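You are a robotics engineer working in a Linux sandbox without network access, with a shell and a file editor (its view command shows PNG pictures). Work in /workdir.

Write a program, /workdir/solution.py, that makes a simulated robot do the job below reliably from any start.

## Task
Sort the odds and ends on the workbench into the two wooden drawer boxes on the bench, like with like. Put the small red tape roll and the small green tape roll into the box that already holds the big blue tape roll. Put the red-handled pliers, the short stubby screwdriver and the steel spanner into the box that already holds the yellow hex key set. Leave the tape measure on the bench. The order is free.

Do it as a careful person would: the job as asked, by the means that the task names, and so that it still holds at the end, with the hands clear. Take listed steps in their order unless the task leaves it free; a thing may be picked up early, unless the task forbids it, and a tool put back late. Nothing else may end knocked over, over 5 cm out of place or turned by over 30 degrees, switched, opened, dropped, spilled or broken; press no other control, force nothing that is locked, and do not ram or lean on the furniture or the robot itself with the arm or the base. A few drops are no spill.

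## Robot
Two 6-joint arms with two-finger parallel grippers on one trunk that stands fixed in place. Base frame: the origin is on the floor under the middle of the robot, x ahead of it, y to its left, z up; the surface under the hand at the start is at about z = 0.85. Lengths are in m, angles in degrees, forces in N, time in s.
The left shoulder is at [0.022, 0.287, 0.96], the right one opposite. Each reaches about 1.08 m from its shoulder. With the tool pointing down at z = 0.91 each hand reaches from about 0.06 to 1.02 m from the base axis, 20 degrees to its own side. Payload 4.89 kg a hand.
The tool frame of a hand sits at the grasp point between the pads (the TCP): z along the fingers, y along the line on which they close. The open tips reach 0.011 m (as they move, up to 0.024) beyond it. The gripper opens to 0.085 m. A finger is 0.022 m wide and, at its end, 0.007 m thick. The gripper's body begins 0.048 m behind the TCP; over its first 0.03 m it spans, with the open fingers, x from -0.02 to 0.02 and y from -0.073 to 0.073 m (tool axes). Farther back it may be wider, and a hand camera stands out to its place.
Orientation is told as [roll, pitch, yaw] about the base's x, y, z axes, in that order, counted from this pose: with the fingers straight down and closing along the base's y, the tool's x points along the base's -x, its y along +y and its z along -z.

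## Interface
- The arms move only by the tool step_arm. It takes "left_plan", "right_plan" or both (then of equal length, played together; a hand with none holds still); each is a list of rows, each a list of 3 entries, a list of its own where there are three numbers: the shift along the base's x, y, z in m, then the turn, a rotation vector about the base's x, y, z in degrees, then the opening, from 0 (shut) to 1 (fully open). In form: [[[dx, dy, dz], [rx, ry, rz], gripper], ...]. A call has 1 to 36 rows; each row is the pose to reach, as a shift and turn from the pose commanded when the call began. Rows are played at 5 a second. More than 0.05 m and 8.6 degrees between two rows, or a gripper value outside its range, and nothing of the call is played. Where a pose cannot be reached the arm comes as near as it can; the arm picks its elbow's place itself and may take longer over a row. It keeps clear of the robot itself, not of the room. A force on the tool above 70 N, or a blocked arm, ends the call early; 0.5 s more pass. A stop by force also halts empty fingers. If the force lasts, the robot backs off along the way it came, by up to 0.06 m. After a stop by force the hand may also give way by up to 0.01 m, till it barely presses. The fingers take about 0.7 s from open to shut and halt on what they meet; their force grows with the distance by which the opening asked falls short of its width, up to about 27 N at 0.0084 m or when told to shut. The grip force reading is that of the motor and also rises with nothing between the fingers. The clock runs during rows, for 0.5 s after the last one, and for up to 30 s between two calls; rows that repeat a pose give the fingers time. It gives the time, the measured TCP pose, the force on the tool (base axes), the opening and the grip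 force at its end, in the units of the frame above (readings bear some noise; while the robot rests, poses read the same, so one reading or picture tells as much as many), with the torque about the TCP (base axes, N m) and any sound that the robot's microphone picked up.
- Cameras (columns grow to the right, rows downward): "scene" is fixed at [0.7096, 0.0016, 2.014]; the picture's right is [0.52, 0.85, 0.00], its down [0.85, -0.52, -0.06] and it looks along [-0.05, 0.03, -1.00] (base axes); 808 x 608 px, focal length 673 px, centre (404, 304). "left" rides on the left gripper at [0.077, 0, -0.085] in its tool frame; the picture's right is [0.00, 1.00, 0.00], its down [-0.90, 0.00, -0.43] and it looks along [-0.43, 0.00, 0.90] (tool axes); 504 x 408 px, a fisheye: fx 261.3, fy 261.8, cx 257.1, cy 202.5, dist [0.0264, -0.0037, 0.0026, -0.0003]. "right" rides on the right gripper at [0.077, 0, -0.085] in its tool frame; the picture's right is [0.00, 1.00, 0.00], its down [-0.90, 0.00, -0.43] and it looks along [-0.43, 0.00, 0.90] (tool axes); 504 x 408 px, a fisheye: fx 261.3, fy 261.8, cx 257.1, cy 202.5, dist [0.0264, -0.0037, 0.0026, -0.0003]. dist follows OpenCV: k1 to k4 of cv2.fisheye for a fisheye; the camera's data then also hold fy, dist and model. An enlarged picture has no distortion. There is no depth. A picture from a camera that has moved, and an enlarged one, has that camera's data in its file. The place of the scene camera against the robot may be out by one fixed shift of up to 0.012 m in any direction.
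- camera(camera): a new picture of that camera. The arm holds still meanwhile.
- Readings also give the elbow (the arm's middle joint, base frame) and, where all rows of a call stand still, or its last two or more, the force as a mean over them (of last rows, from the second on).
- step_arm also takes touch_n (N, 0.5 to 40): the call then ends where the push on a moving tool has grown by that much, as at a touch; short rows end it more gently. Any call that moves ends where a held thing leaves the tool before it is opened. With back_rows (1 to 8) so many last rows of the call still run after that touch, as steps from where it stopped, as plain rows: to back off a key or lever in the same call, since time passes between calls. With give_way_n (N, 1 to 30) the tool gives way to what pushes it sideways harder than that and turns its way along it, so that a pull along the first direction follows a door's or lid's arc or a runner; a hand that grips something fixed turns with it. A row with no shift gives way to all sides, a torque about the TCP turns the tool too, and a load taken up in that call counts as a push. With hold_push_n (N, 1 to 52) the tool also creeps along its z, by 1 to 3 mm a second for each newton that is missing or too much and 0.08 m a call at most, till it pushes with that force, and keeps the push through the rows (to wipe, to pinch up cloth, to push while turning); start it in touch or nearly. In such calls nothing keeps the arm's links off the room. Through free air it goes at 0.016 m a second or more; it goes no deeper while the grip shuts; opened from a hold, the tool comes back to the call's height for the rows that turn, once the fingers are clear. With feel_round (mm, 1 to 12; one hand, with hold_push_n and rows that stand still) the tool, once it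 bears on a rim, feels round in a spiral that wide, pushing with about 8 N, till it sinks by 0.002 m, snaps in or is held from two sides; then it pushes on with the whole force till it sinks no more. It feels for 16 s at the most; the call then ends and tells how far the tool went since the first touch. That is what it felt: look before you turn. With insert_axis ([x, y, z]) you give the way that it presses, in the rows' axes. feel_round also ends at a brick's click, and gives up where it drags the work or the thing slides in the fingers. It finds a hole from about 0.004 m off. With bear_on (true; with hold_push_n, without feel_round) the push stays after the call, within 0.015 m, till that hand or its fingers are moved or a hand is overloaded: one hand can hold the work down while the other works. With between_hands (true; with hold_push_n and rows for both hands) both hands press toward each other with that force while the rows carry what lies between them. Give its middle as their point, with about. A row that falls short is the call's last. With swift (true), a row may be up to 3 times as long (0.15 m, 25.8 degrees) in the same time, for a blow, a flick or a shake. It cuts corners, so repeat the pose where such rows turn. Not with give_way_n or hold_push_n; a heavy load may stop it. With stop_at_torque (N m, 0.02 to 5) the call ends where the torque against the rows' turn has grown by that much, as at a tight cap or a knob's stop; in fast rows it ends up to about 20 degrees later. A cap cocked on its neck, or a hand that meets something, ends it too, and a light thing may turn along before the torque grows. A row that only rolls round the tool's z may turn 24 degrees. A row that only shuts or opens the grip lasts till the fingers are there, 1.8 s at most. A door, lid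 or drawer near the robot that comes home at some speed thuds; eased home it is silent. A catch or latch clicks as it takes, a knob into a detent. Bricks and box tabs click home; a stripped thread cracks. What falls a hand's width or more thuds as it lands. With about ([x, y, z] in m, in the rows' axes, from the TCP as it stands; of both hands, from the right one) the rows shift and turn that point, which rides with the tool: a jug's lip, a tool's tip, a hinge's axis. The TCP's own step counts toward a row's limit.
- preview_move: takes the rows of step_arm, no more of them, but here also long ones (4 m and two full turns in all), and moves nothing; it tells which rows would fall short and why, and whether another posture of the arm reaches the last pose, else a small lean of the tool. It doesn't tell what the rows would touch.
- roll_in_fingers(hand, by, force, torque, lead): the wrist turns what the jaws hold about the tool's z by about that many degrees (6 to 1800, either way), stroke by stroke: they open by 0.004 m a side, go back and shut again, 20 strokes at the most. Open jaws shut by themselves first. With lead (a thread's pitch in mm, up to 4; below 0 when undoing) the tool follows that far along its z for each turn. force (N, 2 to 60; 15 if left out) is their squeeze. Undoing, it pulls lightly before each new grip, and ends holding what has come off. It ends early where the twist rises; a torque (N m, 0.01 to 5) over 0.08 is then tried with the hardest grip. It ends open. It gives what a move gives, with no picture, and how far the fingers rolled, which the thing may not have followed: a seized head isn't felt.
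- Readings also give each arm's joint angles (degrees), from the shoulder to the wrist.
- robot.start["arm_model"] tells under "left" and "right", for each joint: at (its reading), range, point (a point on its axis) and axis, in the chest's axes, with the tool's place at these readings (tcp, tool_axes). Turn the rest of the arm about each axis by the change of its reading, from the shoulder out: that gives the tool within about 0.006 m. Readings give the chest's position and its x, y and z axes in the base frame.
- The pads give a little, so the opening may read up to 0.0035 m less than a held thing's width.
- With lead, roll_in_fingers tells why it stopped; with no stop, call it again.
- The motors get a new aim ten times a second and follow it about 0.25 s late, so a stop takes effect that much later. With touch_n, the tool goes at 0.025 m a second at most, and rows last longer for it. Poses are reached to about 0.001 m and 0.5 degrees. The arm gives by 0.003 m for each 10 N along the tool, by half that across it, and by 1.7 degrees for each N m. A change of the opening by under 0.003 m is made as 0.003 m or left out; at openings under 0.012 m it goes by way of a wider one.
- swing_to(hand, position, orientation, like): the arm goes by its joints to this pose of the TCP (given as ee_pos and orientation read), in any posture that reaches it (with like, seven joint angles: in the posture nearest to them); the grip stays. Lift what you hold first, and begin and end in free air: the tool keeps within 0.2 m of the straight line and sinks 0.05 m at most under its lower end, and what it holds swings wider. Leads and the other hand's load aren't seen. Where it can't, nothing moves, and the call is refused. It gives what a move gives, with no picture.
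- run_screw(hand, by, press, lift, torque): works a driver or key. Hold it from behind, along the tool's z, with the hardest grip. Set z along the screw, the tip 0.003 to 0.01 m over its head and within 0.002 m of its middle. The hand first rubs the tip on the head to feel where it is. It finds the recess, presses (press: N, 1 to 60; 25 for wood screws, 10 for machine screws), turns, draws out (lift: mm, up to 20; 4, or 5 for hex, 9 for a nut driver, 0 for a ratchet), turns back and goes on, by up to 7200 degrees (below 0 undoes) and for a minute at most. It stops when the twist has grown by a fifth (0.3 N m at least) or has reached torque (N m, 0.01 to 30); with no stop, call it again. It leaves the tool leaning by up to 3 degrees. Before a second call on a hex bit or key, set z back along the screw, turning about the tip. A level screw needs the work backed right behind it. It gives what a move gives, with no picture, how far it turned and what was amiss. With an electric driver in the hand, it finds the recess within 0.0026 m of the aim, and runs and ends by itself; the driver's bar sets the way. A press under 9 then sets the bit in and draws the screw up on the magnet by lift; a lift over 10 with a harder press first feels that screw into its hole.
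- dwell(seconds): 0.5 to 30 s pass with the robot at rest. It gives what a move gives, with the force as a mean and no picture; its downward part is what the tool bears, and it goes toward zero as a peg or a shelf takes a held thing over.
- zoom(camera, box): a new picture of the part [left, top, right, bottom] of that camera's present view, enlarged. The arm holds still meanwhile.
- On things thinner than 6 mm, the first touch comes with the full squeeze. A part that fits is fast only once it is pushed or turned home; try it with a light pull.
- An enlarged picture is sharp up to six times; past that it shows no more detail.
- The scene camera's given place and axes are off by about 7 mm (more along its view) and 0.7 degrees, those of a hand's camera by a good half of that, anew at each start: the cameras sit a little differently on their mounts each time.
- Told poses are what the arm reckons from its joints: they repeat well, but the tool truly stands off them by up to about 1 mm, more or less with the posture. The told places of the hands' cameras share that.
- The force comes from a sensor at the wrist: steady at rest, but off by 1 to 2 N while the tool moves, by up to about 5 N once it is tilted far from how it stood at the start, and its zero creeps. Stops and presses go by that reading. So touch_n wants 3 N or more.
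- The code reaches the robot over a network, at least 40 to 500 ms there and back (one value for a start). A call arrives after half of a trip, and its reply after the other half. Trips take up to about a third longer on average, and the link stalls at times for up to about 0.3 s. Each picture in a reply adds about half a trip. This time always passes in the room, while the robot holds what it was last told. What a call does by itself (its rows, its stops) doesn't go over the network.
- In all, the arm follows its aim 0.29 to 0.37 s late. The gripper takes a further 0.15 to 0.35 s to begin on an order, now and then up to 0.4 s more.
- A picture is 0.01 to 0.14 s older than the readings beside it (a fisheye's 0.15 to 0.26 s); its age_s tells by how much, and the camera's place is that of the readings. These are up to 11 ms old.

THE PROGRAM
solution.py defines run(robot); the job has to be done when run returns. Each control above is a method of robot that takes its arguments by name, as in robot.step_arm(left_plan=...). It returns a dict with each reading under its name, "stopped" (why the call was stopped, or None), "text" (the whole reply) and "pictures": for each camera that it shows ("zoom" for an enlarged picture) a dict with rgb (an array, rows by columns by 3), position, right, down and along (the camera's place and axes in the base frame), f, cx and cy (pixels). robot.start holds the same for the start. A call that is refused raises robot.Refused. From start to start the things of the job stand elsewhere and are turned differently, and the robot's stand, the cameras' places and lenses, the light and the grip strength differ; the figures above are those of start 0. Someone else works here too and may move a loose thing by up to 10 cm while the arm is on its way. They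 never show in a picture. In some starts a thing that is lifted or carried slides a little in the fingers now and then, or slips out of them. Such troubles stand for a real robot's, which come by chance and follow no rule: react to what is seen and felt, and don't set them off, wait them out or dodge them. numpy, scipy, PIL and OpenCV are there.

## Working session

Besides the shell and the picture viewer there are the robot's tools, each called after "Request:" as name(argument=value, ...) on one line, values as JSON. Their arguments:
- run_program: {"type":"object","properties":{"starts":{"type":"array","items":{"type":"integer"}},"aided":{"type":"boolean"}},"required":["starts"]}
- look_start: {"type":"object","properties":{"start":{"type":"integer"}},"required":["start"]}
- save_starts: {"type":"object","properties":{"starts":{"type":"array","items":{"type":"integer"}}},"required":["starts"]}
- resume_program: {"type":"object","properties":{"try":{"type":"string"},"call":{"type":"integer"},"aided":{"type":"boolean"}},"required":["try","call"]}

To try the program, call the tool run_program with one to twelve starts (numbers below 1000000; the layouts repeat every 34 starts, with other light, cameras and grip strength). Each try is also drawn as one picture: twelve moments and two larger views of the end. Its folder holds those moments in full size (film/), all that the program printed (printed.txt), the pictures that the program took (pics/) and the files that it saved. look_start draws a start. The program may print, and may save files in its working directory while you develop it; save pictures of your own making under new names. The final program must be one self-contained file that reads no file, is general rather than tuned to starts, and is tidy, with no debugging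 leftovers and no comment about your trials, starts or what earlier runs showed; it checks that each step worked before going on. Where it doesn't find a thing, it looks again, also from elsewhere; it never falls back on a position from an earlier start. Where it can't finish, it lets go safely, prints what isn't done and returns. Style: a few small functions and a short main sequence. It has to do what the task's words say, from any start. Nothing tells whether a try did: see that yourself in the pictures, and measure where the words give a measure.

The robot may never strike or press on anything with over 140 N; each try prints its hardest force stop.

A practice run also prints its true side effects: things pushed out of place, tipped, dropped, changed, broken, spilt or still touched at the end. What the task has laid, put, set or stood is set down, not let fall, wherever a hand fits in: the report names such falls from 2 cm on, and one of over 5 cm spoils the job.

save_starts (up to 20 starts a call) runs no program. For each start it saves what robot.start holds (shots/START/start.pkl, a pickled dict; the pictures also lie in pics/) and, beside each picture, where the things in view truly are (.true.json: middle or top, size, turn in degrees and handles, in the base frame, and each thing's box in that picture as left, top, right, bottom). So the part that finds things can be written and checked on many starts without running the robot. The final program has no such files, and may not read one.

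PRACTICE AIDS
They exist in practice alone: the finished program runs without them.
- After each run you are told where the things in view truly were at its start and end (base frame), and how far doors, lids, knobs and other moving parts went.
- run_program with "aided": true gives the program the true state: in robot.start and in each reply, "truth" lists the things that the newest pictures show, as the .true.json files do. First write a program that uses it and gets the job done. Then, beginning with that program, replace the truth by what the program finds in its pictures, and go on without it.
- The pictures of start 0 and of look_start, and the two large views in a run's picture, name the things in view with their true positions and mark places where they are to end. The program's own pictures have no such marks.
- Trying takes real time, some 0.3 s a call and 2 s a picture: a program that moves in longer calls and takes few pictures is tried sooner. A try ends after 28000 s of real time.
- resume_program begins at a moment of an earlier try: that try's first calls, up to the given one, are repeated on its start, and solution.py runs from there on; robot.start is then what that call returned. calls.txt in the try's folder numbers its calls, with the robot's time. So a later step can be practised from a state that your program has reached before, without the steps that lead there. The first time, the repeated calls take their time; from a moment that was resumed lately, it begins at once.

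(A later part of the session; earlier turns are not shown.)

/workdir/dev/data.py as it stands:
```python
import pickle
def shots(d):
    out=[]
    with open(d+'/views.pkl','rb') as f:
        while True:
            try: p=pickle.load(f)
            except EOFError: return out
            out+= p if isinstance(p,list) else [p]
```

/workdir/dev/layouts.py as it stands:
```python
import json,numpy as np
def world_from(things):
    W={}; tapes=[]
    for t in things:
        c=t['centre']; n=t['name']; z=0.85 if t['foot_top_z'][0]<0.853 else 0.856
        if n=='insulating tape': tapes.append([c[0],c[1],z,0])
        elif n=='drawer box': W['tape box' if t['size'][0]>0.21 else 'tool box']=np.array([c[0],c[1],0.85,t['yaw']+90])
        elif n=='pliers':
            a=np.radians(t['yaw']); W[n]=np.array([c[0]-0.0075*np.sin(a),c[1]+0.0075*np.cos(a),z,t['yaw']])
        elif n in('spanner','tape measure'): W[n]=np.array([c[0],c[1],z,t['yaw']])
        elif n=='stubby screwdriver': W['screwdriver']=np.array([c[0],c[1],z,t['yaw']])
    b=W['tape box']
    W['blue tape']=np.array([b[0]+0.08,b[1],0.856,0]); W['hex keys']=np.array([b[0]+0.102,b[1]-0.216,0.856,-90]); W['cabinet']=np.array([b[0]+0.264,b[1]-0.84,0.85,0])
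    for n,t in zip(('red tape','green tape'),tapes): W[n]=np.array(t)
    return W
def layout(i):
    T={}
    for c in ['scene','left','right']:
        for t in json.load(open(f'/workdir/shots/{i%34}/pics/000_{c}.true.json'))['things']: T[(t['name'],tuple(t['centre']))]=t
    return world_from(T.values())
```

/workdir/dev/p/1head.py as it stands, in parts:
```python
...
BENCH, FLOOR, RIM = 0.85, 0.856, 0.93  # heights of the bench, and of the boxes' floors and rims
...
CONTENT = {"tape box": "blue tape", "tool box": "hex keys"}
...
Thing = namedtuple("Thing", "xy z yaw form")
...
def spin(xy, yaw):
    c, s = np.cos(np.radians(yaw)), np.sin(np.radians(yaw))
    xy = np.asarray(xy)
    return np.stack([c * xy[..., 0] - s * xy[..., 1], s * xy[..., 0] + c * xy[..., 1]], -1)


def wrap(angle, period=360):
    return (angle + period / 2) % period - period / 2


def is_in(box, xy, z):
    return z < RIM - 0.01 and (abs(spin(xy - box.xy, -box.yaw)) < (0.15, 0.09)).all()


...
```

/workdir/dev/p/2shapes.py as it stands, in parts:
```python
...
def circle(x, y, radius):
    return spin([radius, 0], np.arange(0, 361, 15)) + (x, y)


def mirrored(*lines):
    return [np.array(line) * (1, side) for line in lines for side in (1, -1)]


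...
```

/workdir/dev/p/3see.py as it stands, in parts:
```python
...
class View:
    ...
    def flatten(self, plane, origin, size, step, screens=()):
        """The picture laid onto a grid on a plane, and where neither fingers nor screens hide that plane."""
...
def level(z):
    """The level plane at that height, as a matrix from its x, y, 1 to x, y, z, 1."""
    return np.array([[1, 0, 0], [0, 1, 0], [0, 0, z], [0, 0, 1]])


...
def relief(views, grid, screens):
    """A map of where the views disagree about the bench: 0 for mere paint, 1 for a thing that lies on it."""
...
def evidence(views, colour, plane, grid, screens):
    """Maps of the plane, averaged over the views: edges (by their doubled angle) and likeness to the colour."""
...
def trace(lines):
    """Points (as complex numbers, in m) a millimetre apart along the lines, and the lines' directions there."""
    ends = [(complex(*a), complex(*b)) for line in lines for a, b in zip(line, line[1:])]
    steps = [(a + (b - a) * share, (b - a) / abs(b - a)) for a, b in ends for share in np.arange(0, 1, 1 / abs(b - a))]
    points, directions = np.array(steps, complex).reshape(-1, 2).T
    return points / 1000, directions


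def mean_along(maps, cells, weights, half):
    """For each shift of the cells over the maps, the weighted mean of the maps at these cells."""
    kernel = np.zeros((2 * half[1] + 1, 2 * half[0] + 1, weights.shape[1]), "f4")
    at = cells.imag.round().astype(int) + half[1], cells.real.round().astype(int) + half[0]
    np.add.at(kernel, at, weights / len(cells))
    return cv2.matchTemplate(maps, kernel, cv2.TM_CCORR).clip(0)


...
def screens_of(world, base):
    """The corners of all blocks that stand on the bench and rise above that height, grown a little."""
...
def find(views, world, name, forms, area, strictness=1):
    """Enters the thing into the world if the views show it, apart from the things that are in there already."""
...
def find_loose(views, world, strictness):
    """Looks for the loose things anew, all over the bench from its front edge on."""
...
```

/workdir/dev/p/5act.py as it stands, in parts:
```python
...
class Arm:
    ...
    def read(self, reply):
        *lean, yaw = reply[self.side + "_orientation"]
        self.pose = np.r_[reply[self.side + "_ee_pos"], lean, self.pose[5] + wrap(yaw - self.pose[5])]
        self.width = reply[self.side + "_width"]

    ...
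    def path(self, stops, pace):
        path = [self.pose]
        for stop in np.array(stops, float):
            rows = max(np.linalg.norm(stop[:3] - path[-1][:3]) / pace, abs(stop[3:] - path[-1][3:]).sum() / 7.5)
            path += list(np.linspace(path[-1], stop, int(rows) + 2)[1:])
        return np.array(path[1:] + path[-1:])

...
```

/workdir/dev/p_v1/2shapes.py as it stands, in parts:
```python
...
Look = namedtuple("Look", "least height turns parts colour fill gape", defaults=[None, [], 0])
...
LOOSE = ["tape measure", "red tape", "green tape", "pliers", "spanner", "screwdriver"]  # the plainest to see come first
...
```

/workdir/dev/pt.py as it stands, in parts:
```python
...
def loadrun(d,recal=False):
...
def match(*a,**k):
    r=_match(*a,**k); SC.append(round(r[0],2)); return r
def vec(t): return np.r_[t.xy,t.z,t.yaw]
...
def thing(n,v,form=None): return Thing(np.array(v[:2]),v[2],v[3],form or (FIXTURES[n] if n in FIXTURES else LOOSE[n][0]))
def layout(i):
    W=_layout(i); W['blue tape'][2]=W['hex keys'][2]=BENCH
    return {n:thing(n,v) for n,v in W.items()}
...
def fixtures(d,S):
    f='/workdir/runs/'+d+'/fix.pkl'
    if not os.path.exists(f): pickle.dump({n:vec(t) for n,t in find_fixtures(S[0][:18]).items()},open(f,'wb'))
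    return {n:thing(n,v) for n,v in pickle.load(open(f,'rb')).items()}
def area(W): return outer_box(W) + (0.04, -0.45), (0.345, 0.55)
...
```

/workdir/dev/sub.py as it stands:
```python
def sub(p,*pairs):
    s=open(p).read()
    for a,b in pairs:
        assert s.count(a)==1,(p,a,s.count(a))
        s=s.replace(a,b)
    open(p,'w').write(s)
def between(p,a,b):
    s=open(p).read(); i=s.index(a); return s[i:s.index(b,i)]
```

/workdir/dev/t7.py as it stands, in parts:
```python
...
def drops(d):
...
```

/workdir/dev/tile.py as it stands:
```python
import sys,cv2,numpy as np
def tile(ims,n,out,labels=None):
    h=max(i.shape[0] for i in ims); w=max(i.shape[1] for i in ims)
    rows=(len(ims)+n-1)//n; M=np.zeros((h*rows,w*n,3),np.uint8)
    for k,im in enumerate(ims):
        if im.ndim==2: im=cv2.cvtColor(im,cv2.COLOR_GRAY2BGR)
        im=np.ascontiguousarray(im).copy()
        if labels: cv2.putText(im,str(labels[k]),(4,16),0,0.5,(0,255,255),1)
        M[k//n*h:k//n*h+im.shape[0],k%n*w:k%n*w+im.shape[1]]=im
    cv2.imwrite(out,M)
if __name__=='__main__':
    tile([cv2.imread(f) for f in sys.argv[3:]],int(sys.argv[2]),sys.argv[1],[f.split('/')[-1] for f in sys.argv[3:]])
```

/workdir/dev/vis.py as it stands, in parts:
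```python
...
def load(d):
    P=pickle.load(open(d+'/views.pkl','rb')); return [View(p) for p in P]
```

```bash
cd /workdir/dev; cat > t9.py <<'E'
exec(open('/workdir/dev/pt.py').read())
C=[('012_start36',RED,(.718,.184),86,.856),('012_start47',GREEN,(.767,-.034),93,.856),('012_start52',GREEN,(.611,.051),2,.85)]
D=[]; ims=[]
for d,c,xy,yaw,z in C:
    S,arms=loadrun(d); W=fixtures(d,S); D.append((S[1][:18],screens_of(W,BENCH),c,np.array(xy),yaw,z))
    k=0
    for v in S[1][:18]:
        rgb,seen=v.flatten(level(z+.045),np.array(xy)-.06,(150,150),.0008,D[-1][1])
        if seen[60:90,60:90].mean()>.3 and k<7: ims.append((rgb*(0.4+0.6*seen[...,None])).astype('u1')[...,::-1]); k+=1
    ims+=[np.zeros((150,150),'u1')]*(7-k)
    e=evidence(S[1][:18],c,level(z+.045),(np.array(xy)-.06,np.array([150,150]),.0008),D[-1][1]); ims.append((e[...,2]*255).astype('u1'))
tile(ims,8,'a.png')
for h in (31,38,44,50,56):
  for L,F in ((18,26),(26,30),(26,38)):
    out=[]
    for U,so,c,xy,yaw,z in D:
        look=Look(0.3, h, 90, [[[(side, -L), (side, L)] for side in (9.5, -9.5)]], c,[[(side, -F), (side, F)] for side in (5, -5)])
        s,r=match(U,look,level(BENCH+h/1000),(*xy,yaw),(.03,.03,40),.003,so,True); _,f=match(U,look,level(z+h/1000),r,(.008,.008,6),.001,so)
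        e=spin(np.array(f[:2])-xy,-yaw)*1e3; out.append(f'{s:.2f} ({e[0]:.0f},{e[1]:.0f},{wrap(f[2]-yaw,180):.0f})')
    print(h,L,F,out)
E
python t9.py
```

```text
31 18 26 ['0.35 (-3,9,-3)', '0.28 (1,-13,-14)', '0.41 (-1,-1,0)']
31 26 30 ['0.33 (-3,3,-4)', '0.24 (-4,2,-10)', '0.36 (-1,2,0)']
31 26 38 ['0.31 (-3,1,-2)', '0.24 (-3,6,-5)', '0.32 (-1,4,0)']
38 18 26 ['0.35 (4,8,6)', '0.34 (-2,6,-3)', '0.40 (-1,3,0)']
38 26 30 ['0.34 (4,6,4)', '0.31 (-2,9,-4)', '0.36 (-1,1,0)']
38 26 38 ['0.31 (4,7,4)', '0.31 (-2,9,-5)', '0.33 (-1,5,-2)']
44 18 26 ['0.38 (2,15,4)', '0.43 (-1,7,-3)', '0.39 (0,2,0)']
44 26 30 ['0.33 (-0,7,-4)', '0.38 (-1,6,-2)', '0.36 (0,1,0)']
44 26 38 ['0.30 (-1,8,-5)', '0.36 (-1,7,-3)', '0.32 (0,2,0)']
50 18 26 ['0.41 (1,15,4)', '0.50 (-1,7,-3)', '0.40 (-1,2,0)']
50 26 30 ['0.41 (0,8,-2)', '0.46 (-1,8,0)', '0.36 (-1,3,0)']
50 26 38 ['0.37 (0,8,-2)', '0.43 (-1,6,-2)', '0.33 (-1,5,0)']
56 18 26 ['0.47 (1,10,0)', '0.57 (-1,8,-3)', '0.41 (-1,3,-3)']
56 26 30 ['0.43 (1,10,-2)', '0.52 (-1,9,0)', '0.35 (-0,-2,0)']
56 26 38 ['0.39 (1,10,-2)', '0.48 (-1,8,0)', '0.32 (-1,5,0)']
```

View /workdir/dev/a.png

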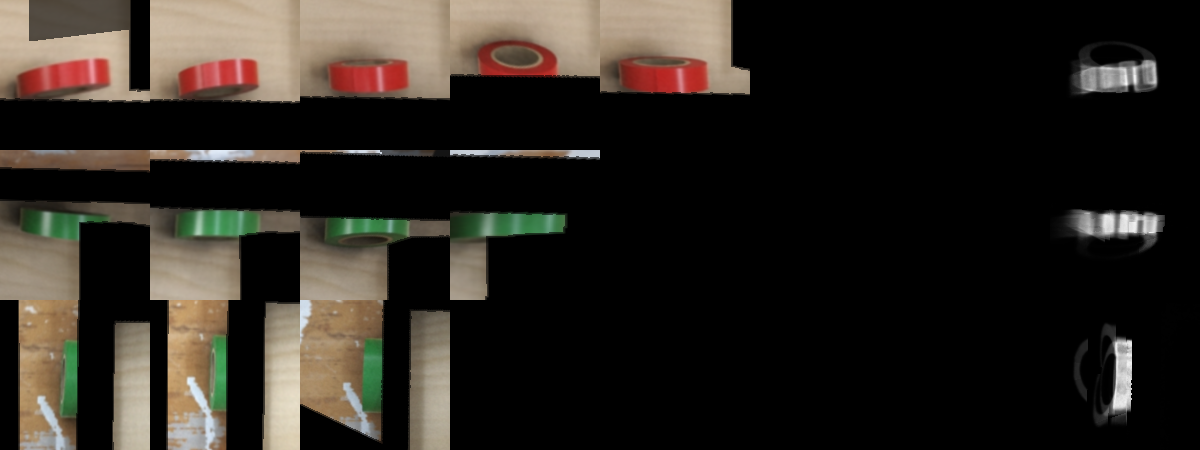

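```bash
cd /workdir/dev; python - <<'E'
from sub import *
sub('t9.py',(open('t9.py').read()[open('t9.py').read().index('for h in'):],'''for h in (31,38,44,50):
  for L,X,F,sep in ((26,32,30,1),(30,32,30,0),(20,33,28,1)):
    out=[]
    for U,so,c,xy,yaw,z in D:
        a=[[(side, -L), (side, L)] for side in (9.5, -9.5)]; b=mirrored([(-9,X),(9,X)])
        look=Look(0.3, h, 90, [a,b] if sep else [a+b], c,[[(side, -F), (side, F)] for side in (5, -5)])
        s,r=match(U,look,level(BENCH+h/1000),(*xy,yaw),(.03,.03,40),.003,so,True); _,f=match(U,look,level(z+h/1000),r,(.008,.008,6),.001,so)
        e=spin(np.array(f[:2])-xy,-yaw)*1e3; out.append(f'{s:.2f} ({e[0]:.0f},{e[1]:.0f},{wrap(f[2]-yaw,180):.0f})')
    print(h,L,X,F,sep,out)
'''))
E
python t9.py
```

```text
31 26 32 30 1 ['0.31 (-3,1,-2)', '0.23 (-4,-2,-2)', '0.32 (-1,0,0)']
31 30 32 30 0 ['0.32 (-3,1,-4)', '0.25 (-3,3,-6)', '0.34 (-1,0,0)']
31 20 33 28 1 ['0.31 (-3,1,0)', '0.23 (-3,-1,-3)', '0.35 (-1,2,0)']
38 26 32 30 1 ['0.32 (-1,3,-4)', '0.31 (-2,3,-2)', '0.32 (-1,2,0)']
38 30 32 30 0 ['0.33 (-1,3,-4)', '0.33 (-2,3,-2)', '0.34 (-1,2,0)']
38 20 33 28 1 ['0.33 (5,3,4)', '0.32 (-2,4,-2)', '0.33 (-1,3,-2)']
44 26 32 30 1 ['0.34 (-0,5,-2)', '0.38 (-1,6,-2)', '0.29 (0,2,0)']
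44 30 32 30 0 ['0.35 (-0,6,-4)', '0.38 (-1,6,-2)', '0.32 (0,2,0)']
44 20 33 28 1 ['0.33 (1,7,-2)', '0.40 (-1,7,-2)', '0.30 (0,4,0)']
50 26 32 30 1 ['0.38 (0,9,-2)', '0.45 (-0,10,0)', '0.27 (-1,-4,-4)']
50 30 32 30 0 ['0.39 (0,9,-4)', '0.45 (-0,10,0)', '0.32 (-1,2,0)']
50 20 33 28 1 ['0.39 (0,11,-2)', '0.47 (-1,9,0)', '0.28 (-0,-5,0)']
```

```bash
cd /workdir/dev; cat > t10.py <<'E'
exec(open('/workdir/dev/pt.py').read())
from t7 import drops
look=SCREWDRIVER.look; step=.003
def parts_of(U,K,mid,half):
    so=screens_of(K,BENCH); half_=np.array([20,20]); room=np.ceil(np.divide(half,step)).astype(int)
    grid=np.array(mid)-(room+half_)*step,4*(room+half_)+1,step/2; R=relief(U,grid,so); pl=level(BENCH+.016)
    M=cv2.pyrDown(evidence(U,DARK,pl,grid,so)*R); B=cv2.pyrDown(evidence(U,(185,180,172),pl,grid,so)*R)[...,2]
    P=[trace(l) for l in look.parts]+[trace(mirrored([(6,2.7),(32,2.7)]))]; fill=trace(look.fill)[0]; sh=trace([[(8,0),(30,0)]])[0]
    yaws=np.arange(-180,180,5.); out=[]
    for y in yaws:
        s=np.exp(1j*np.radians(y))
        out.append([mean_along(M[...,:2],o*s/step,(-(h*s)**2)[:,None].view(float),half_) for o,h in P]+[mean_along(M[...,2],fill*s/step,np.ones((len(fill),1)),half_),mean_along(B,sh*s/step,np.ones((len(sh),1)),half_)])
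    X,Y=np.meshgrid(mid[0]+(np.arange(2*room[0]+1)-room[0])*step,mid[1]+(np.arange(2*room[1]+1)-room[1])*step)
    return np.array(out).transpose(1,0,2,3),yaws,X,Y
res={}
for d in sys.argv[2:]:
    S,arms=loadrun(d); W0=fixtures(d,S); s=int(d.split('start')[1]); cases=[(0,layout(s)['screwdriver'])]
    if d.startswith('012'):
        T,F,box,D=drops('/workdir/runs/'+d)
        cases+=[(1,thing('screwdriver',[c[0],c[1],.85,yaw])) for n,c,yaw,tilt,z in T if 'screw' in n and c[2]<.875 and 'screwdriver' in D]
    for k,t in cases:
        U=S[k][:18]; W=dict(W0)
        for n in list(LOOSE)[:-1]: find(U,W,n,LOOSE[n],area(W))
        P,yaws,X,Y=parts_of(U,W,*area(W)); dist=np.hypot(X-t.xy[0],Y-t.xy[1])[None]; dy=abs(wrap(yaws-t.yaw))[:,None,None]
        good=(dist<.008)&(dy<11); near=(dist<.07)&((dist>.014)|(dy>25)); far=(dist>=.07)&(dy>=0)
        keep=(P[1]*P[3]>.004)
        res[d,k]=[P[:,m&keep] for m in (good,near,far)]; print(d,k,[r.shape for r in res[d,k]],flush=True)
pickle.dump(res,open(sys.argv[1],'wb'))
E
cd ../runs; A=$(ls -d 011_* 009_*); B=$(ls -d 012_*); cd ../dev; python t10.py sd1.pkl $A > o1.txt 2>&1 & python t10.py sd2.pkl $B > o2.txt 2>&1; wait; tail -3 o1.txt o2.txt
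```

```text
tail: option used in invalid context -- 3
```

```bash
cd /workdir/dev; tail -n 3 o1.txt; tail -n 3 o2.txt; cat > t11.py <<'E'
import pickle,numpy as np
R={**pickle.load(open('sd1.pkl','rb')),**pickle.load(open('sd2.pkl','rb'))}
np.set_printoptions(precision=2,suppress=True,linewidth=250)
def gm(*a): return np.prod(a,0)**(1/len(a))
V={'now':lambda h,s,s2,c,b:gm(h,s,c),
 'floor.1':lambda h,s,s2,c,b:gm(h+.1,s+.1,c+.1)-.1,
 'floor.2':lambda h,s,s2,c,b:gm(h+.2,s+.2,c+.2)-.2,
 'short':lambda h,s,s2,c,b:gm(h,s2,c),
 'hfloor':lambda h,s,s2,c,b:gm(h+.15,s,c),
 'hfloor2':lambda h,s,s2,c,b:gm(h+.15,s2,c),
 'joined':lambda h,s,s2,c,b:gm(.6*h+.4*s,c),
 'joined2':lambda h,s,s2,c,b:gm(.65*h+.35*s2,s2,c),
 'noh':lambda h,s,s2,c,b:gm(s2,c),
 'bright':lambda h,s,s2,c,b:gm(h,s2,c,b),
 'bright joined':lambda h,s,s2,c,b:gm(.65*h+.35*s2,s2,c,b),
}
for n,f in V.items():
    A=np.array([[f(*r).max() if r.size else 0 for r in v] for v in R.values()]); K=list(R)
    print(f'{n:14} true min',np.sort(A[:,0])[:6],'near/true max',np.sort(A[:,1]/A[:,0])[::-1][:4],'far max',np.sort(A[:,2])[::-1][:5],'worst',K[A[:,0].argmin()],K[A[:,2].argmax()])
f=V['now']
for k,v in R.items(): print(k,v[0][:,V['joined2'](*v[0]).argmax()] if v[0].size else None)
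E
python t11.py
```

```text
011_start19 0 [(5, 89), (5, 8942), (5, 3222)]
011_start35 0 [(5, 91), (5, 13600), (5, 89827)]
011_start6 0 [(5, 82), (5, 8303), (5, 6983)]
012_start52 0 [(5, 53), (5, 17907), (5, 26540)]
012_start53 0 [(5, 78), (5, 11975), (5, 16781)]
012_start53 1 [(5, 115), (5, 24317), (5, 10912)]
now            true min [0.25 0.28 0.31 0.38 0.41 0.42] near/true max [1.   0.91 0.82 0.78] far max [0.25 0.24 0.2  0.2  0.18] worst ('012_start52', 0) ('012_start47', 1)
floor.1        true min [0.28 0.31 0.33 0.39 0.42 0.43] near/true max [1.   0.93 0.81 0.81] far max [0.28 0.24 0.22 0.22 0.2 ] worst ('012_start52', 0) ('012_start47', 1)
floor.2        true min [0.3  0.32 0.34 0.4  0.43 0.44] near/true max [1.   0.94 0.82 0.82] far max [0.29 0.25 0.24 0.24 0.22] worst ('012_start52', 0) ('012_start47', 1)
short          true min [0.3  0.33 0.36 0.42 0.43 0.45] near/true max [0.97 0.96 0.83 0.82] far max [0.26 0.24 0.21 0.2  0.19] worst ('012_start52', 0) ('012_start47', 1)
hfloor         true min [0.35 0.36 0.37 0.45 0.48 0.48] near/true max [1.03 0.97 0.91 0.85] far max [0.35 0.32 0.3  0.27 0.27] worst ('012_start52', 0) ('012_start47', 1)
hfloor2        true min [0.42 0.43 0.44 0.49 0.5  0.5 ] near/true max [1.01 0.99 0.91 0.9 ] far max [0.36 0.34 0.3  0.3  0.3 ] worst ('012_start36', 1) ('012_start47', 1)
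joined         true min [0.34 0.37 0.42 0.44 0.49 0.51] near/true max [1.   0.95 0.84 0.8 ] far max [0.33 0.3  0.27 0.26 0.24] worst ('012_start52', 0) ('012_start47', 1)
joined2        true min [0.36 0.4  0.41 0.44 0.45 0.45] near/true max [1.05 1.04 0.96 0.95] far max [0.35 0.32 0.29 0.28 0.28] worst ('012_start36', 1) ('012_start47', 1)
noh            true min [0.44 0.5  0.51 0.52 0.54 0.55] near/true max [1.11 1.07 1.03 1.03] far max [0.53 0.5  0.42 0.38 0.38] worst ('012_start36', 1) ('012_start47', 1)
bright         true min [0.29 0.37 0.39 0.41 0.45 0.48] near/true max [1.26 0.85 0.82 0.81] far max [0.29 0.23 0.21 0.2  0.2 ] worst ('012_start34', 0) ('012_start47', 1)
bright joined  true min [0.31 0.41 0.45 0.46 0.46 0.51] near/true max [1.34 0.97 0.87 0.86] far max [0.35 0.3  0.27 0.27 0.25] worst ('012_start34', 0) ('012_start47', 1)
('009_start10', 0) [0.29 0.41 0.53 0.82 0.64]
('009_start4', 0) [0.33 0.41 0.49 0.89 0.77]
('009_start6', 0) [0.37 0.26 0.33 0.81 0.86]
('009_start7', 0) [0.31 0.45 0.53 0.9  0.78]
('011_start10', 0) [0.33 0.41 0.52 0.82 0.65]
('011_start11', 0) [0.44 0.44 0.53 0.87 0.76]
('011_start14', 0) [0.34 0.35 0.48 0.85 0.77]
('011_start15', 0) [0.36 0.48 0.56 0.91 0.77]
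('011_start16', 0) [0.27 0.48 0.69 0.84 0.57]
('011_start17', 0) [0.38 0.44 0.48 0.89 0.77]
('011_start18', 0) [0.1  0.21 0.42 0.8  0.64]
('011_start19', 0) [0.35 0.38 0.37 0.68 0.83]
('011_start35', 0) [0.38 0.42 0.48 0.83 0.78]
('011_start6', 0) [0.34 0.26 0.35 0.8  0.84]
('012_start34', 0) [0.24 0.29 0.45 0.67 0.08]
('012_start36', 0) [0.28 0.34 0.4  0.88 0.71]
('012_start36', 1) [0.25 0.13 0.21 0.89 0.47]
('012_start37', 0) [0.35 0.28 0.29 0.91 0.85]
('012_start38', 0) [0.33 0.33 0.42 0.86 0.71]
('012_start38', 1) [0.34 0.52 0.73 0.94 0.73]
('012_start39', 0) [0.3  0.31 0.35 0.88 0.84]
('012_start41', 0) [0.27 0.39 0.48 0.89 0.78]
('012_start41', 1) [0.52 0.42 0.53 0.86 0.59]
('012_start42', 0) [0.25 0.28 0.36 0.85 0.5 ]
('012_start43', 0) [0.25 0.33 0.43 0.85 0.58]
('012_start46', 0) [0.4  0.29 0.3  0.84 0.9 ]
('012_start47', 0) [0.34 0.48 0.58 0.93 0.7 ]
('012_start47', 1) [0.45 0.58 0.68 0.83 0.73]
('012_start52', 0) [0.08 0.21 0.38 0.89 0.64]
('012_start53', 0) [0.36 0.36 0.37 0.9  0.87]
('012_start53', 1) [0.33 0.42 0.43 0.91 0.8 ]
```

```bash
cd /workdir/dev; cat > t12.py <<'E'
exec(open('/workdir/dev/pt.py').read())
name=sys.argv[1]; ims=[]
for h in map(int,sys.argv[2].split(',')):
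    E=[];I=[]
    for d in sorted(glob.glob('/workdir/runs/012_*')):
        d=d.split('/')[-1]; S,arms=loadrun(d); t=layout(int(d.split('start')[1]))[name]; U=S[0][:18]
        c,s=np.cos(np.radians(t.yaw)),np.sin(np.radians(t.yaw)); pl=np.array([[c,-s,t.xy[0]],[s,c,t.xy[1]],[0,0,BENCH+h/1000],[0,0,1]])
        grid=(np.array([-.065,-.035]),np.array([130,70]),.001); E.append(evidence(U,DARK,pl,grid,()))
        F=[v.flatten(pl,*grid) for v in U]; I.append(sum(r*m[...,None].astype(float) for r,m in F)/sum(m[...,None] for r,m in F).clip(1))
    E=np.mean(E,0); I=np.mean(I,0)
    for im in (I[...,::-1],np.hypot(E[...,0],E[...,1])*500,E[...,2]*255):
        im=cv2.resize(im.clip(0,255).astype('u1'),None,fx=4,fy=4,interpolation=cv2.INTER_CUBIC)
        if im.ndim==2: im=cv2.cvtColor(im,cv2.COLOR_GRAY2BGR)
        for x in range(-60,61,10):
            for y in range(-30,31,10): cv2.circle(im,(int((x+65.5)*4),int((y+35.5)*4)),1 if x or y else 3,(0,0,255),-1)
        ims.append(im)
tile(ims,3,'a.png')
E
python t12.py screwdriver 12,16,22
```

```text
(no output)
```

View /workdir/dev/a.png

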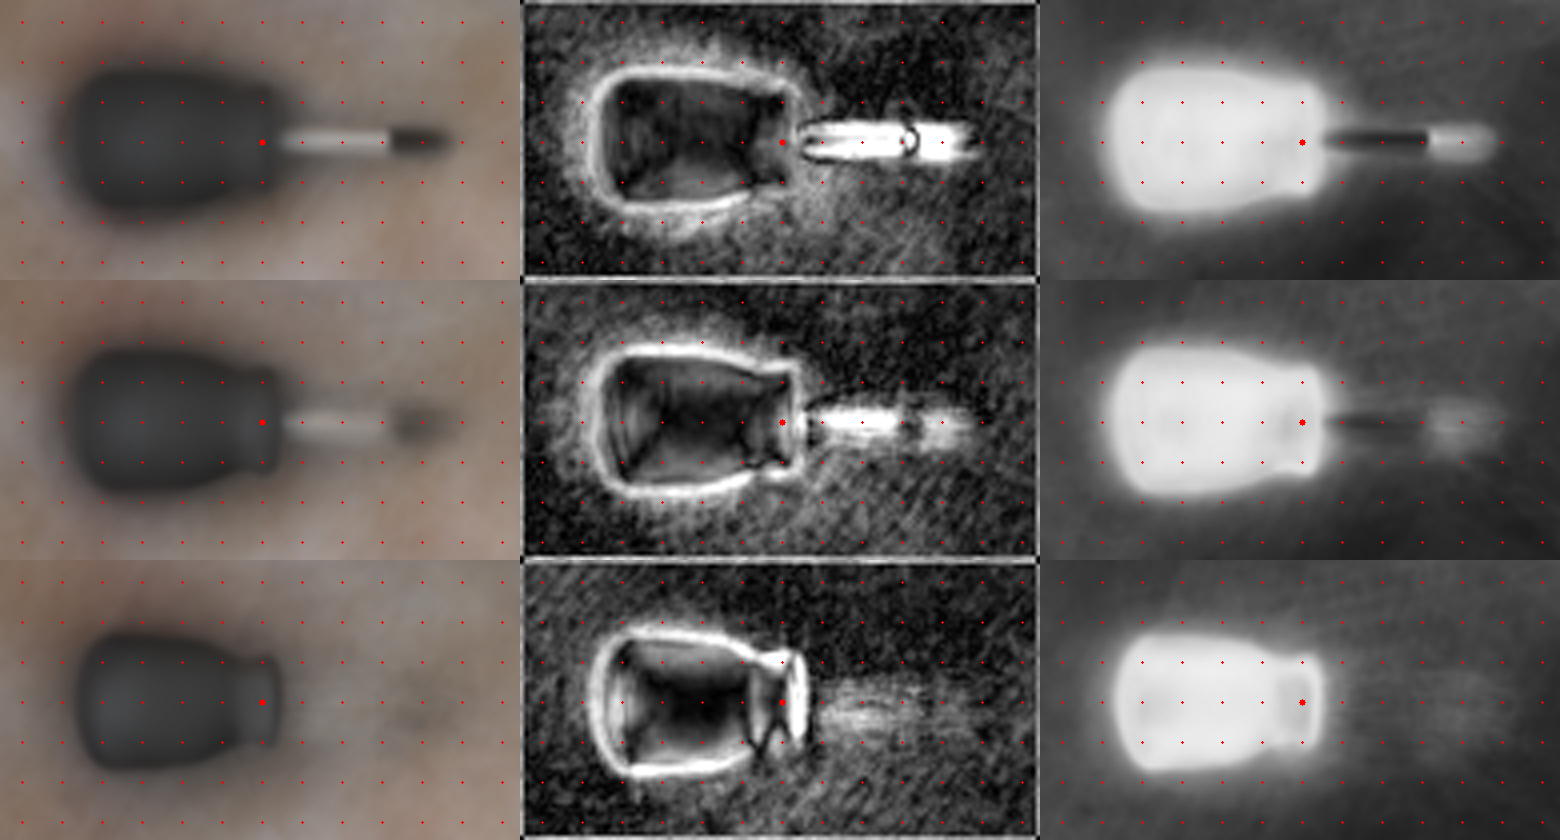

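```bash
cd /workdir/dev; python - <<'E'
from sub import *
sub('t12.py',("np.array([-.065,-.035]),np.array([130,70])","np.array([-.1,-.035]),np.array([200,70])"),("range(-60,61,10)","range(-90,91,10)"),("x+65.5","x+100.5"),("for im in (I[...,::-1],np.hypot(E[...,0],E[...,1])*500,E[...,2]*255):","for im in (I[...,::-1],np.hypot(E[...,0],E[...,1])*400):"),("tile(ims,3,'a.png')","tile(ims,2,sys.argv[3])"),
("        for x in range(-90","        for line in [l for p in LOOSE[name][0].look.parts for l in p]*(im[...,0]!=im[...,2]).any():\n            cv2.polylines(im,[((np.array(line)+(100.5,35.5))*4).astype('i4')],False,(0,255,0),1)\n        for x in range(-90"))
E
python t12.py spanner 2,4,7 a.png & python t12.py pliers 7,10,13 b.png; wait
```

```text
Traceback (most recent call last):
  File "/workdir/dev/t12.py", line 14, in <module>
    for line in [l for p in LOOSE[name][0].look.parts for l in p]*(im[...,0]!=im[...,2]).any():
                ~~~~~~~~~~~~~~~~~~~~~~~~~~~~~~~~~~~~~~~~~~~~~~~~~^~~~~~~~~~~~~~~~~~~~~~~~~~~~~
TypeError: can't multiply sequence by non-int of type 'numpy.bool'
Traceback (most recent call last):
  File "/workdir/dev/t12.py", line 14, in <module>
    for line in [l for p in LOOSE[name][0].look.parts for l in p]*(im[...,0]!=im[...,2]).any():
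                ~~~~~~~~~~~~~~~~~~~~~~~~~~~~~~~~~~~~~~~~~~~~~~~~~^~~~~~~~~~~~~~~~~~~~~~~~~~~~~
TypeError: can't multiply sequence by non-int of type 'numpy.bool'
```

View /workdir/dev/a.png

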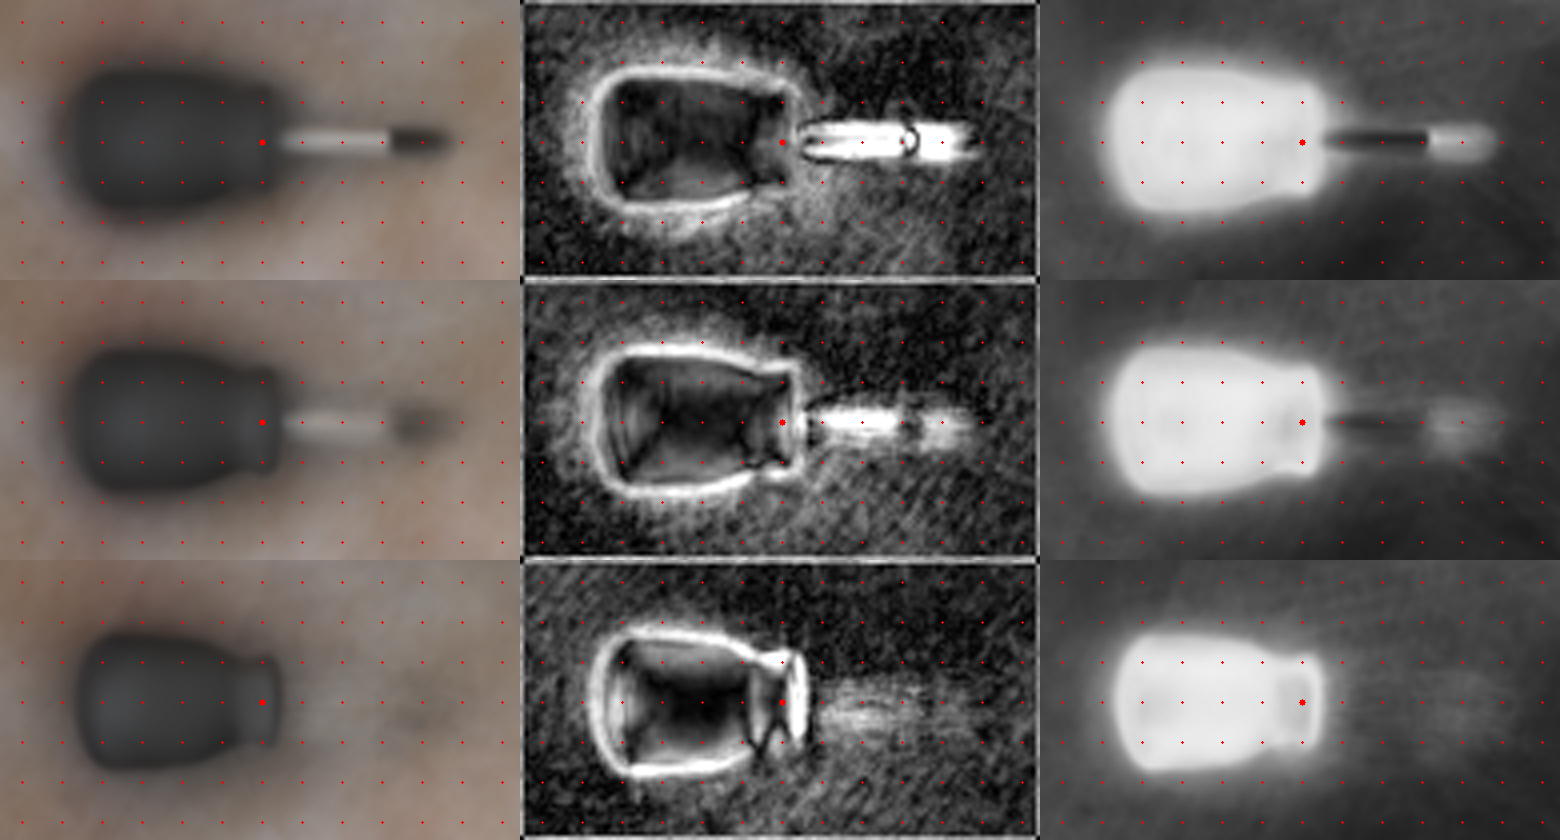

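View /workdir/dev/b.png

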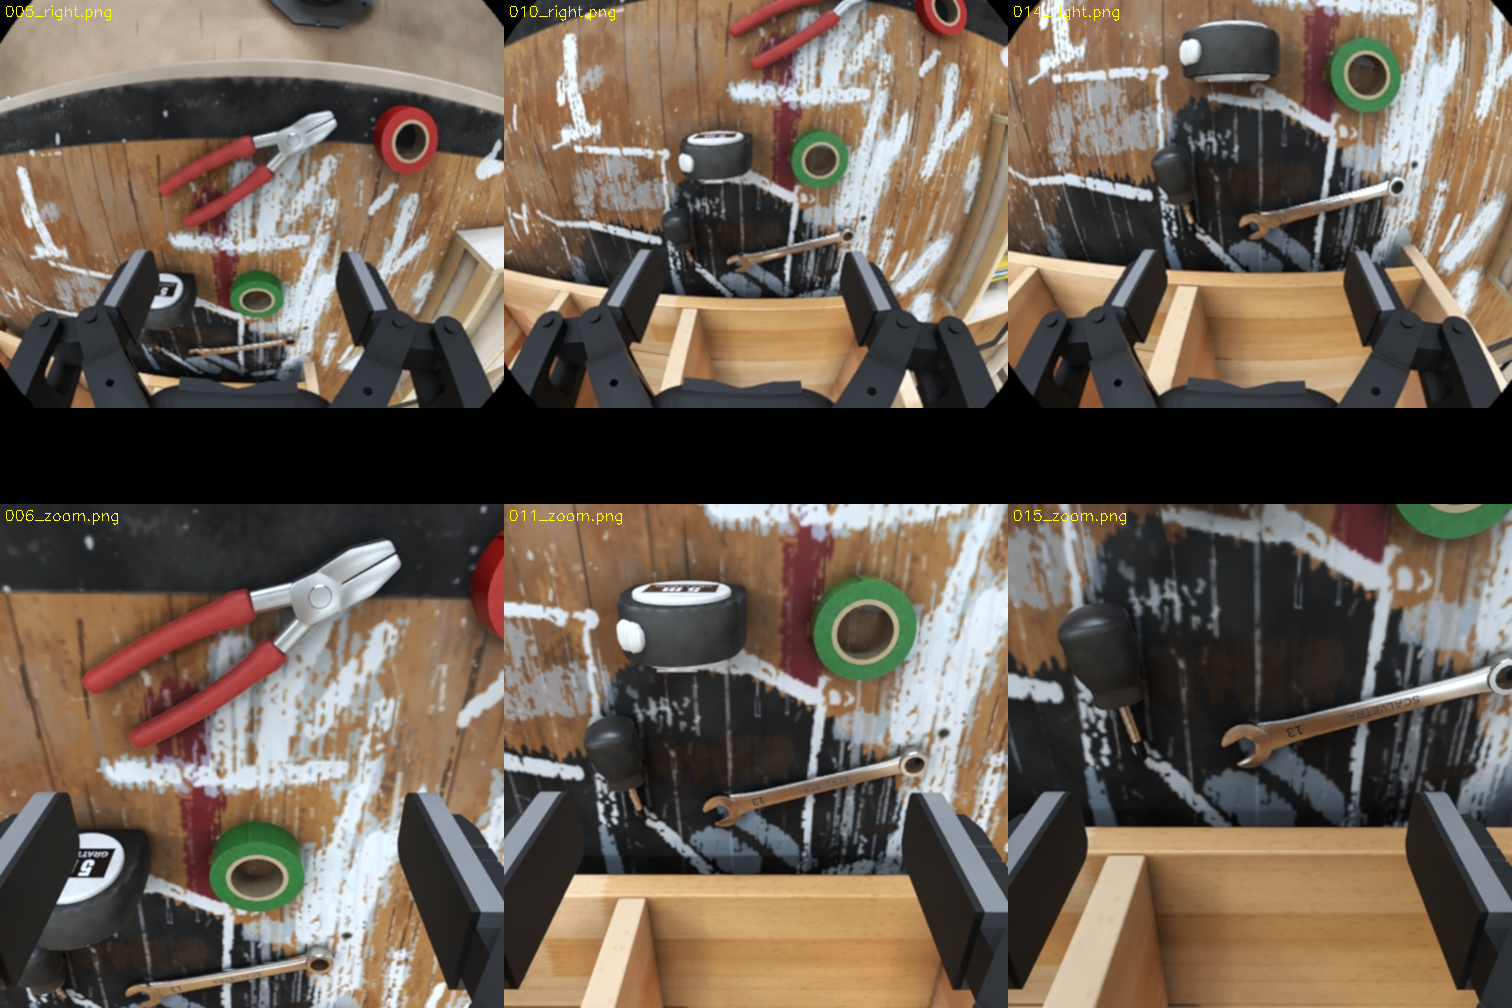

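```bash
cd /workdir/dev; sed -i 's/\]\*(im\[...,0\]!=im\[...,2\]).any():/]*int((im[...,0]!=im[...,2]).any()):/' t12.py; python t12.py spanner 2,4,7 m1.png & python t12.py pliers 7,10,13 m2.png; wait; python -c "
import cv2,numpy as np
cv2.imwrite('a.png',cv2.resize(np.vstack([cv2.imread('m1.png'),cv2.imread('m2.png')]),None,fx=.8,fy=.8,interpolation=cv2.INTER_AREA))"
```

```text
(no output)
```

View /workdir/dev/a.png

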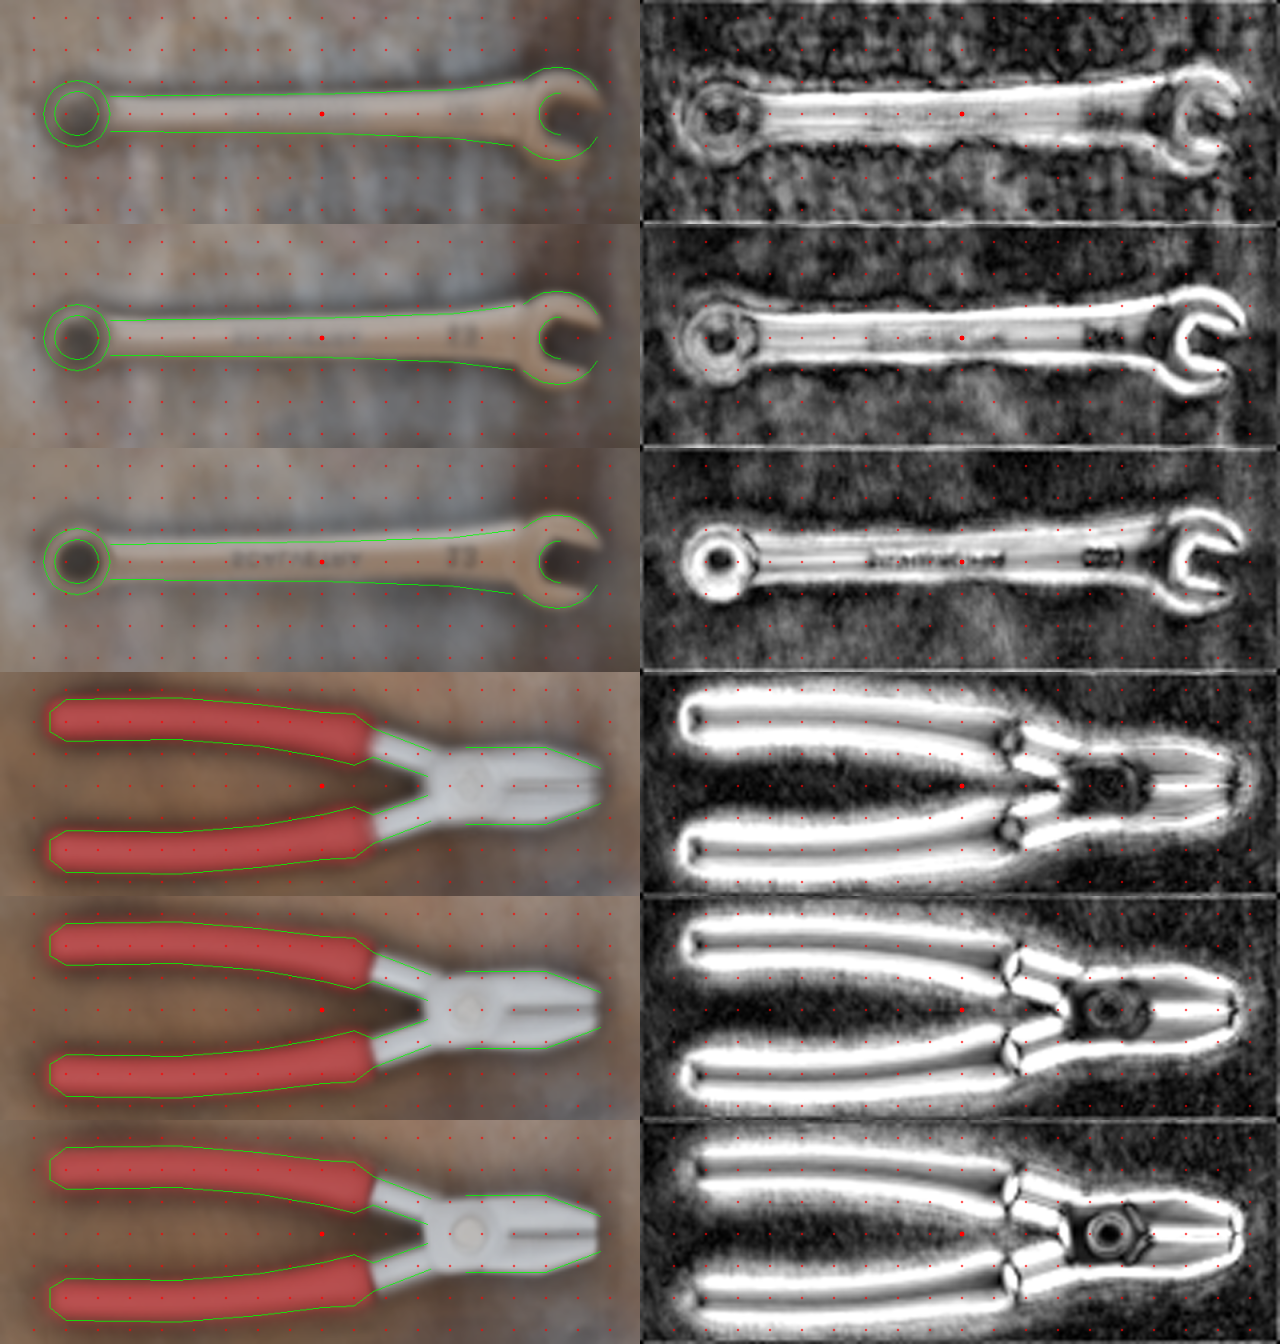

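```bash
cd /workdir/dev; cat > ev.py <<'E'
exec(open('/workdir/dev/pt.py').read())
from t7 import drops
def cases(name,runs):
    for d in runs:
        S,arms=loadrun(d); s=int(d.split('start')[1]); C=[(0,layout(s)[name])]
        if d.startswith(('012','013','014')):
            T,F,box,D=drops('/workdir/runs/'+d)
            C+=[(1,thing(name,[c[0],c[1],.85,yaw])) for n,c,yaw,tilt,z in T if name in n and c[2]<.875 and name in D]
        for k,t in C:
            U=S[k][:18]; f=f'/workdir/runs/{d}/known{k}.pkl'; W=fixtures(d,S)
            if not os.path.exists(f):
                find_loose(U,W,1); pickle.dump({n:(vec(t),t.form.blocks) for n,t in W.items()},open(f,'wb'))
            K={n:Thing(v[:2],v[2],v[3],Form(None,b)) for n,(v,b) in pickle.load(open(f,'rb')).items() if n not in LOOSE or list(LOOSE).index(n)<list(LOOSE).index(name)}
            yield d,k,U,K,t
def report(name,looks,runs,glob_=True):
    R={v:[] for v in looks}; keys=[]
    for d,k,U,K,t in cases(name,runs):
        so=screens_of(K,BENCH); keys.append(f'{d}/{k}')
        for v,look in looks.items():
            pl=level(BENCH+look.height/1000); sc,r=match(U,look,pl,(*t.xy,0),(.05,.05,look.turns),.003,so,True)
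            z=FLOOR if any(is_in(K[b],t.xy,BENCH) for b in CONTENT) else BENCH
            _,f=match(U,look,level(z+look.height/1000),r,(.008,.008,6),.001,so)
            o=match(U,look,pl,(*area(K)[0],0),(*area(K)[1],look.turns),.003,screens_of({**K,name:t},BENCH),True)[0] if glob_ else 0
            e=spin(np.subtract(f[:2],t.xy),-t.yaw)*1000; R[v].append((sc,o,*e,wrap(f[2]-t.yaw)))
    for v,a in R.items():
        a=np.array(a); i=np.argsort(a[:,0])[:6]; j=np.argsort(-a[:,1])[:4]
        print(v,'true',a[i,0],keys[i[0]],'median %.2f'%np.median(a[:,0]),'| other',a[j,1],keys[j[0]],'| err mean',a[:,2:].mean(0).round(1),'max',abs(a[:,2:]).max(0).round(1),flush=True)
RUNS=[d.split('/')[-1] for b in ('009','011','012') for d in sorted(glob.glob(f'/workdir/runs/{b}_*'))]
E
cat > t5.py <<'E'
exec(open('/workdir/dev/ev.py').read())
if sys.argv[1]=='sd':
    L=SCREWDRIVER.look; H=mirrored([(-47,0),(-46,10),(-41,16.5),(-25,17.5),(-8,15),(1,14),(4,10),(4,3)])
    V={'old':L}
    for h in (11,13):
        V[f'h{h} long']=L._replace(height=h,parts=[H,L.parts[1]])
        V[f'h{h} short']=L._replace(height=h,parts=[H,mirrored([(6,2.7),(31,2.7)])])
    report('screwdriver',V,RUNS)
else:
    L=SPANNER.look; report('spanner',{f'h{h}':L._replace(height=h) for h in (4,5.5,7)},RUNS[::-1])
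E
python t5.py sd > o1.txt 2>&1 & python t5.py sp > o2.txt 2>&1; wait; cat o1.txt o2.txt
```

```text
old true [0.253 0.277 0.312 0.371 0.391 0.409] 012_start52/0 median 0.48 | other [0.226 0.208 0.2   0.181] 012_start53/0 | err mean [ 1.1 -0.8 -2.3] max [10.5 19.3 69.5]
h11 long true [0.29  0.312 0.379 0.385 0.399 0.421] 012_start52/0 median 0.49 | other [0.206 0.201 0.195 0.17 ] 012_start53/0 | err mean [-0.  -0.6 -0.5] max [2.  4.9 7.6]
h11 short true [0.345 0.37  0.398 0.411 0.43  0.432] 012_start52/0 median 0.51 | other [0.217 0.214 0.195 0.173] 012_start36/1 | err mean [ 0.7 -0.6 -0.7] max [7.2 5.6 9.1]
h13 long true [0.286 0.317 0.357 0.385 0.406 0.412] 012_start52/0 median 0.49 | other [0.219 0.193 0.19  0.168] 012_start53/0 | err mean [-0.2 -0.6 -0.5] max [2.2 4.9 7.6]
h13 short true [0.34  0.375 0.404 0.424 0.429 0.432] 012_start52/0 median 0.52 | other [0.226 0.211 0.192 0.176] 012_start53/0 | err mean [ 0.6 -0.5 -0.4] max [7.1 4.9 7.6]
h4 true [0.251 0.324 0.371 0.378 0.386 0.386] 012_start37/1 median 0.44 | other [0.253 0.177 0.157 0.146] 012_start42/1 | err mean [0.7 0.  5.2] max [  2.3   5.7 174.8]
h5.5 true [0.264 0.324 0.357 0.374 0.38  0.383] 012_start37/1 median 0.45 | other [0.252 0.175 0.152 0.145] 012_start42/1 | err mean [ 0.5 -0.1  5.1] max [  3.1   4.9 174.8]
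h7 true [0.268 0.31  0.339 0.355 0.366 0.366] 012_start37/1 median 0.43 | other [0.246 0.169 0.149 0.139] 012_start42/1 | err mean [ 0.5 -0.3  5.1] max [  1.7   4.  174.8]
```

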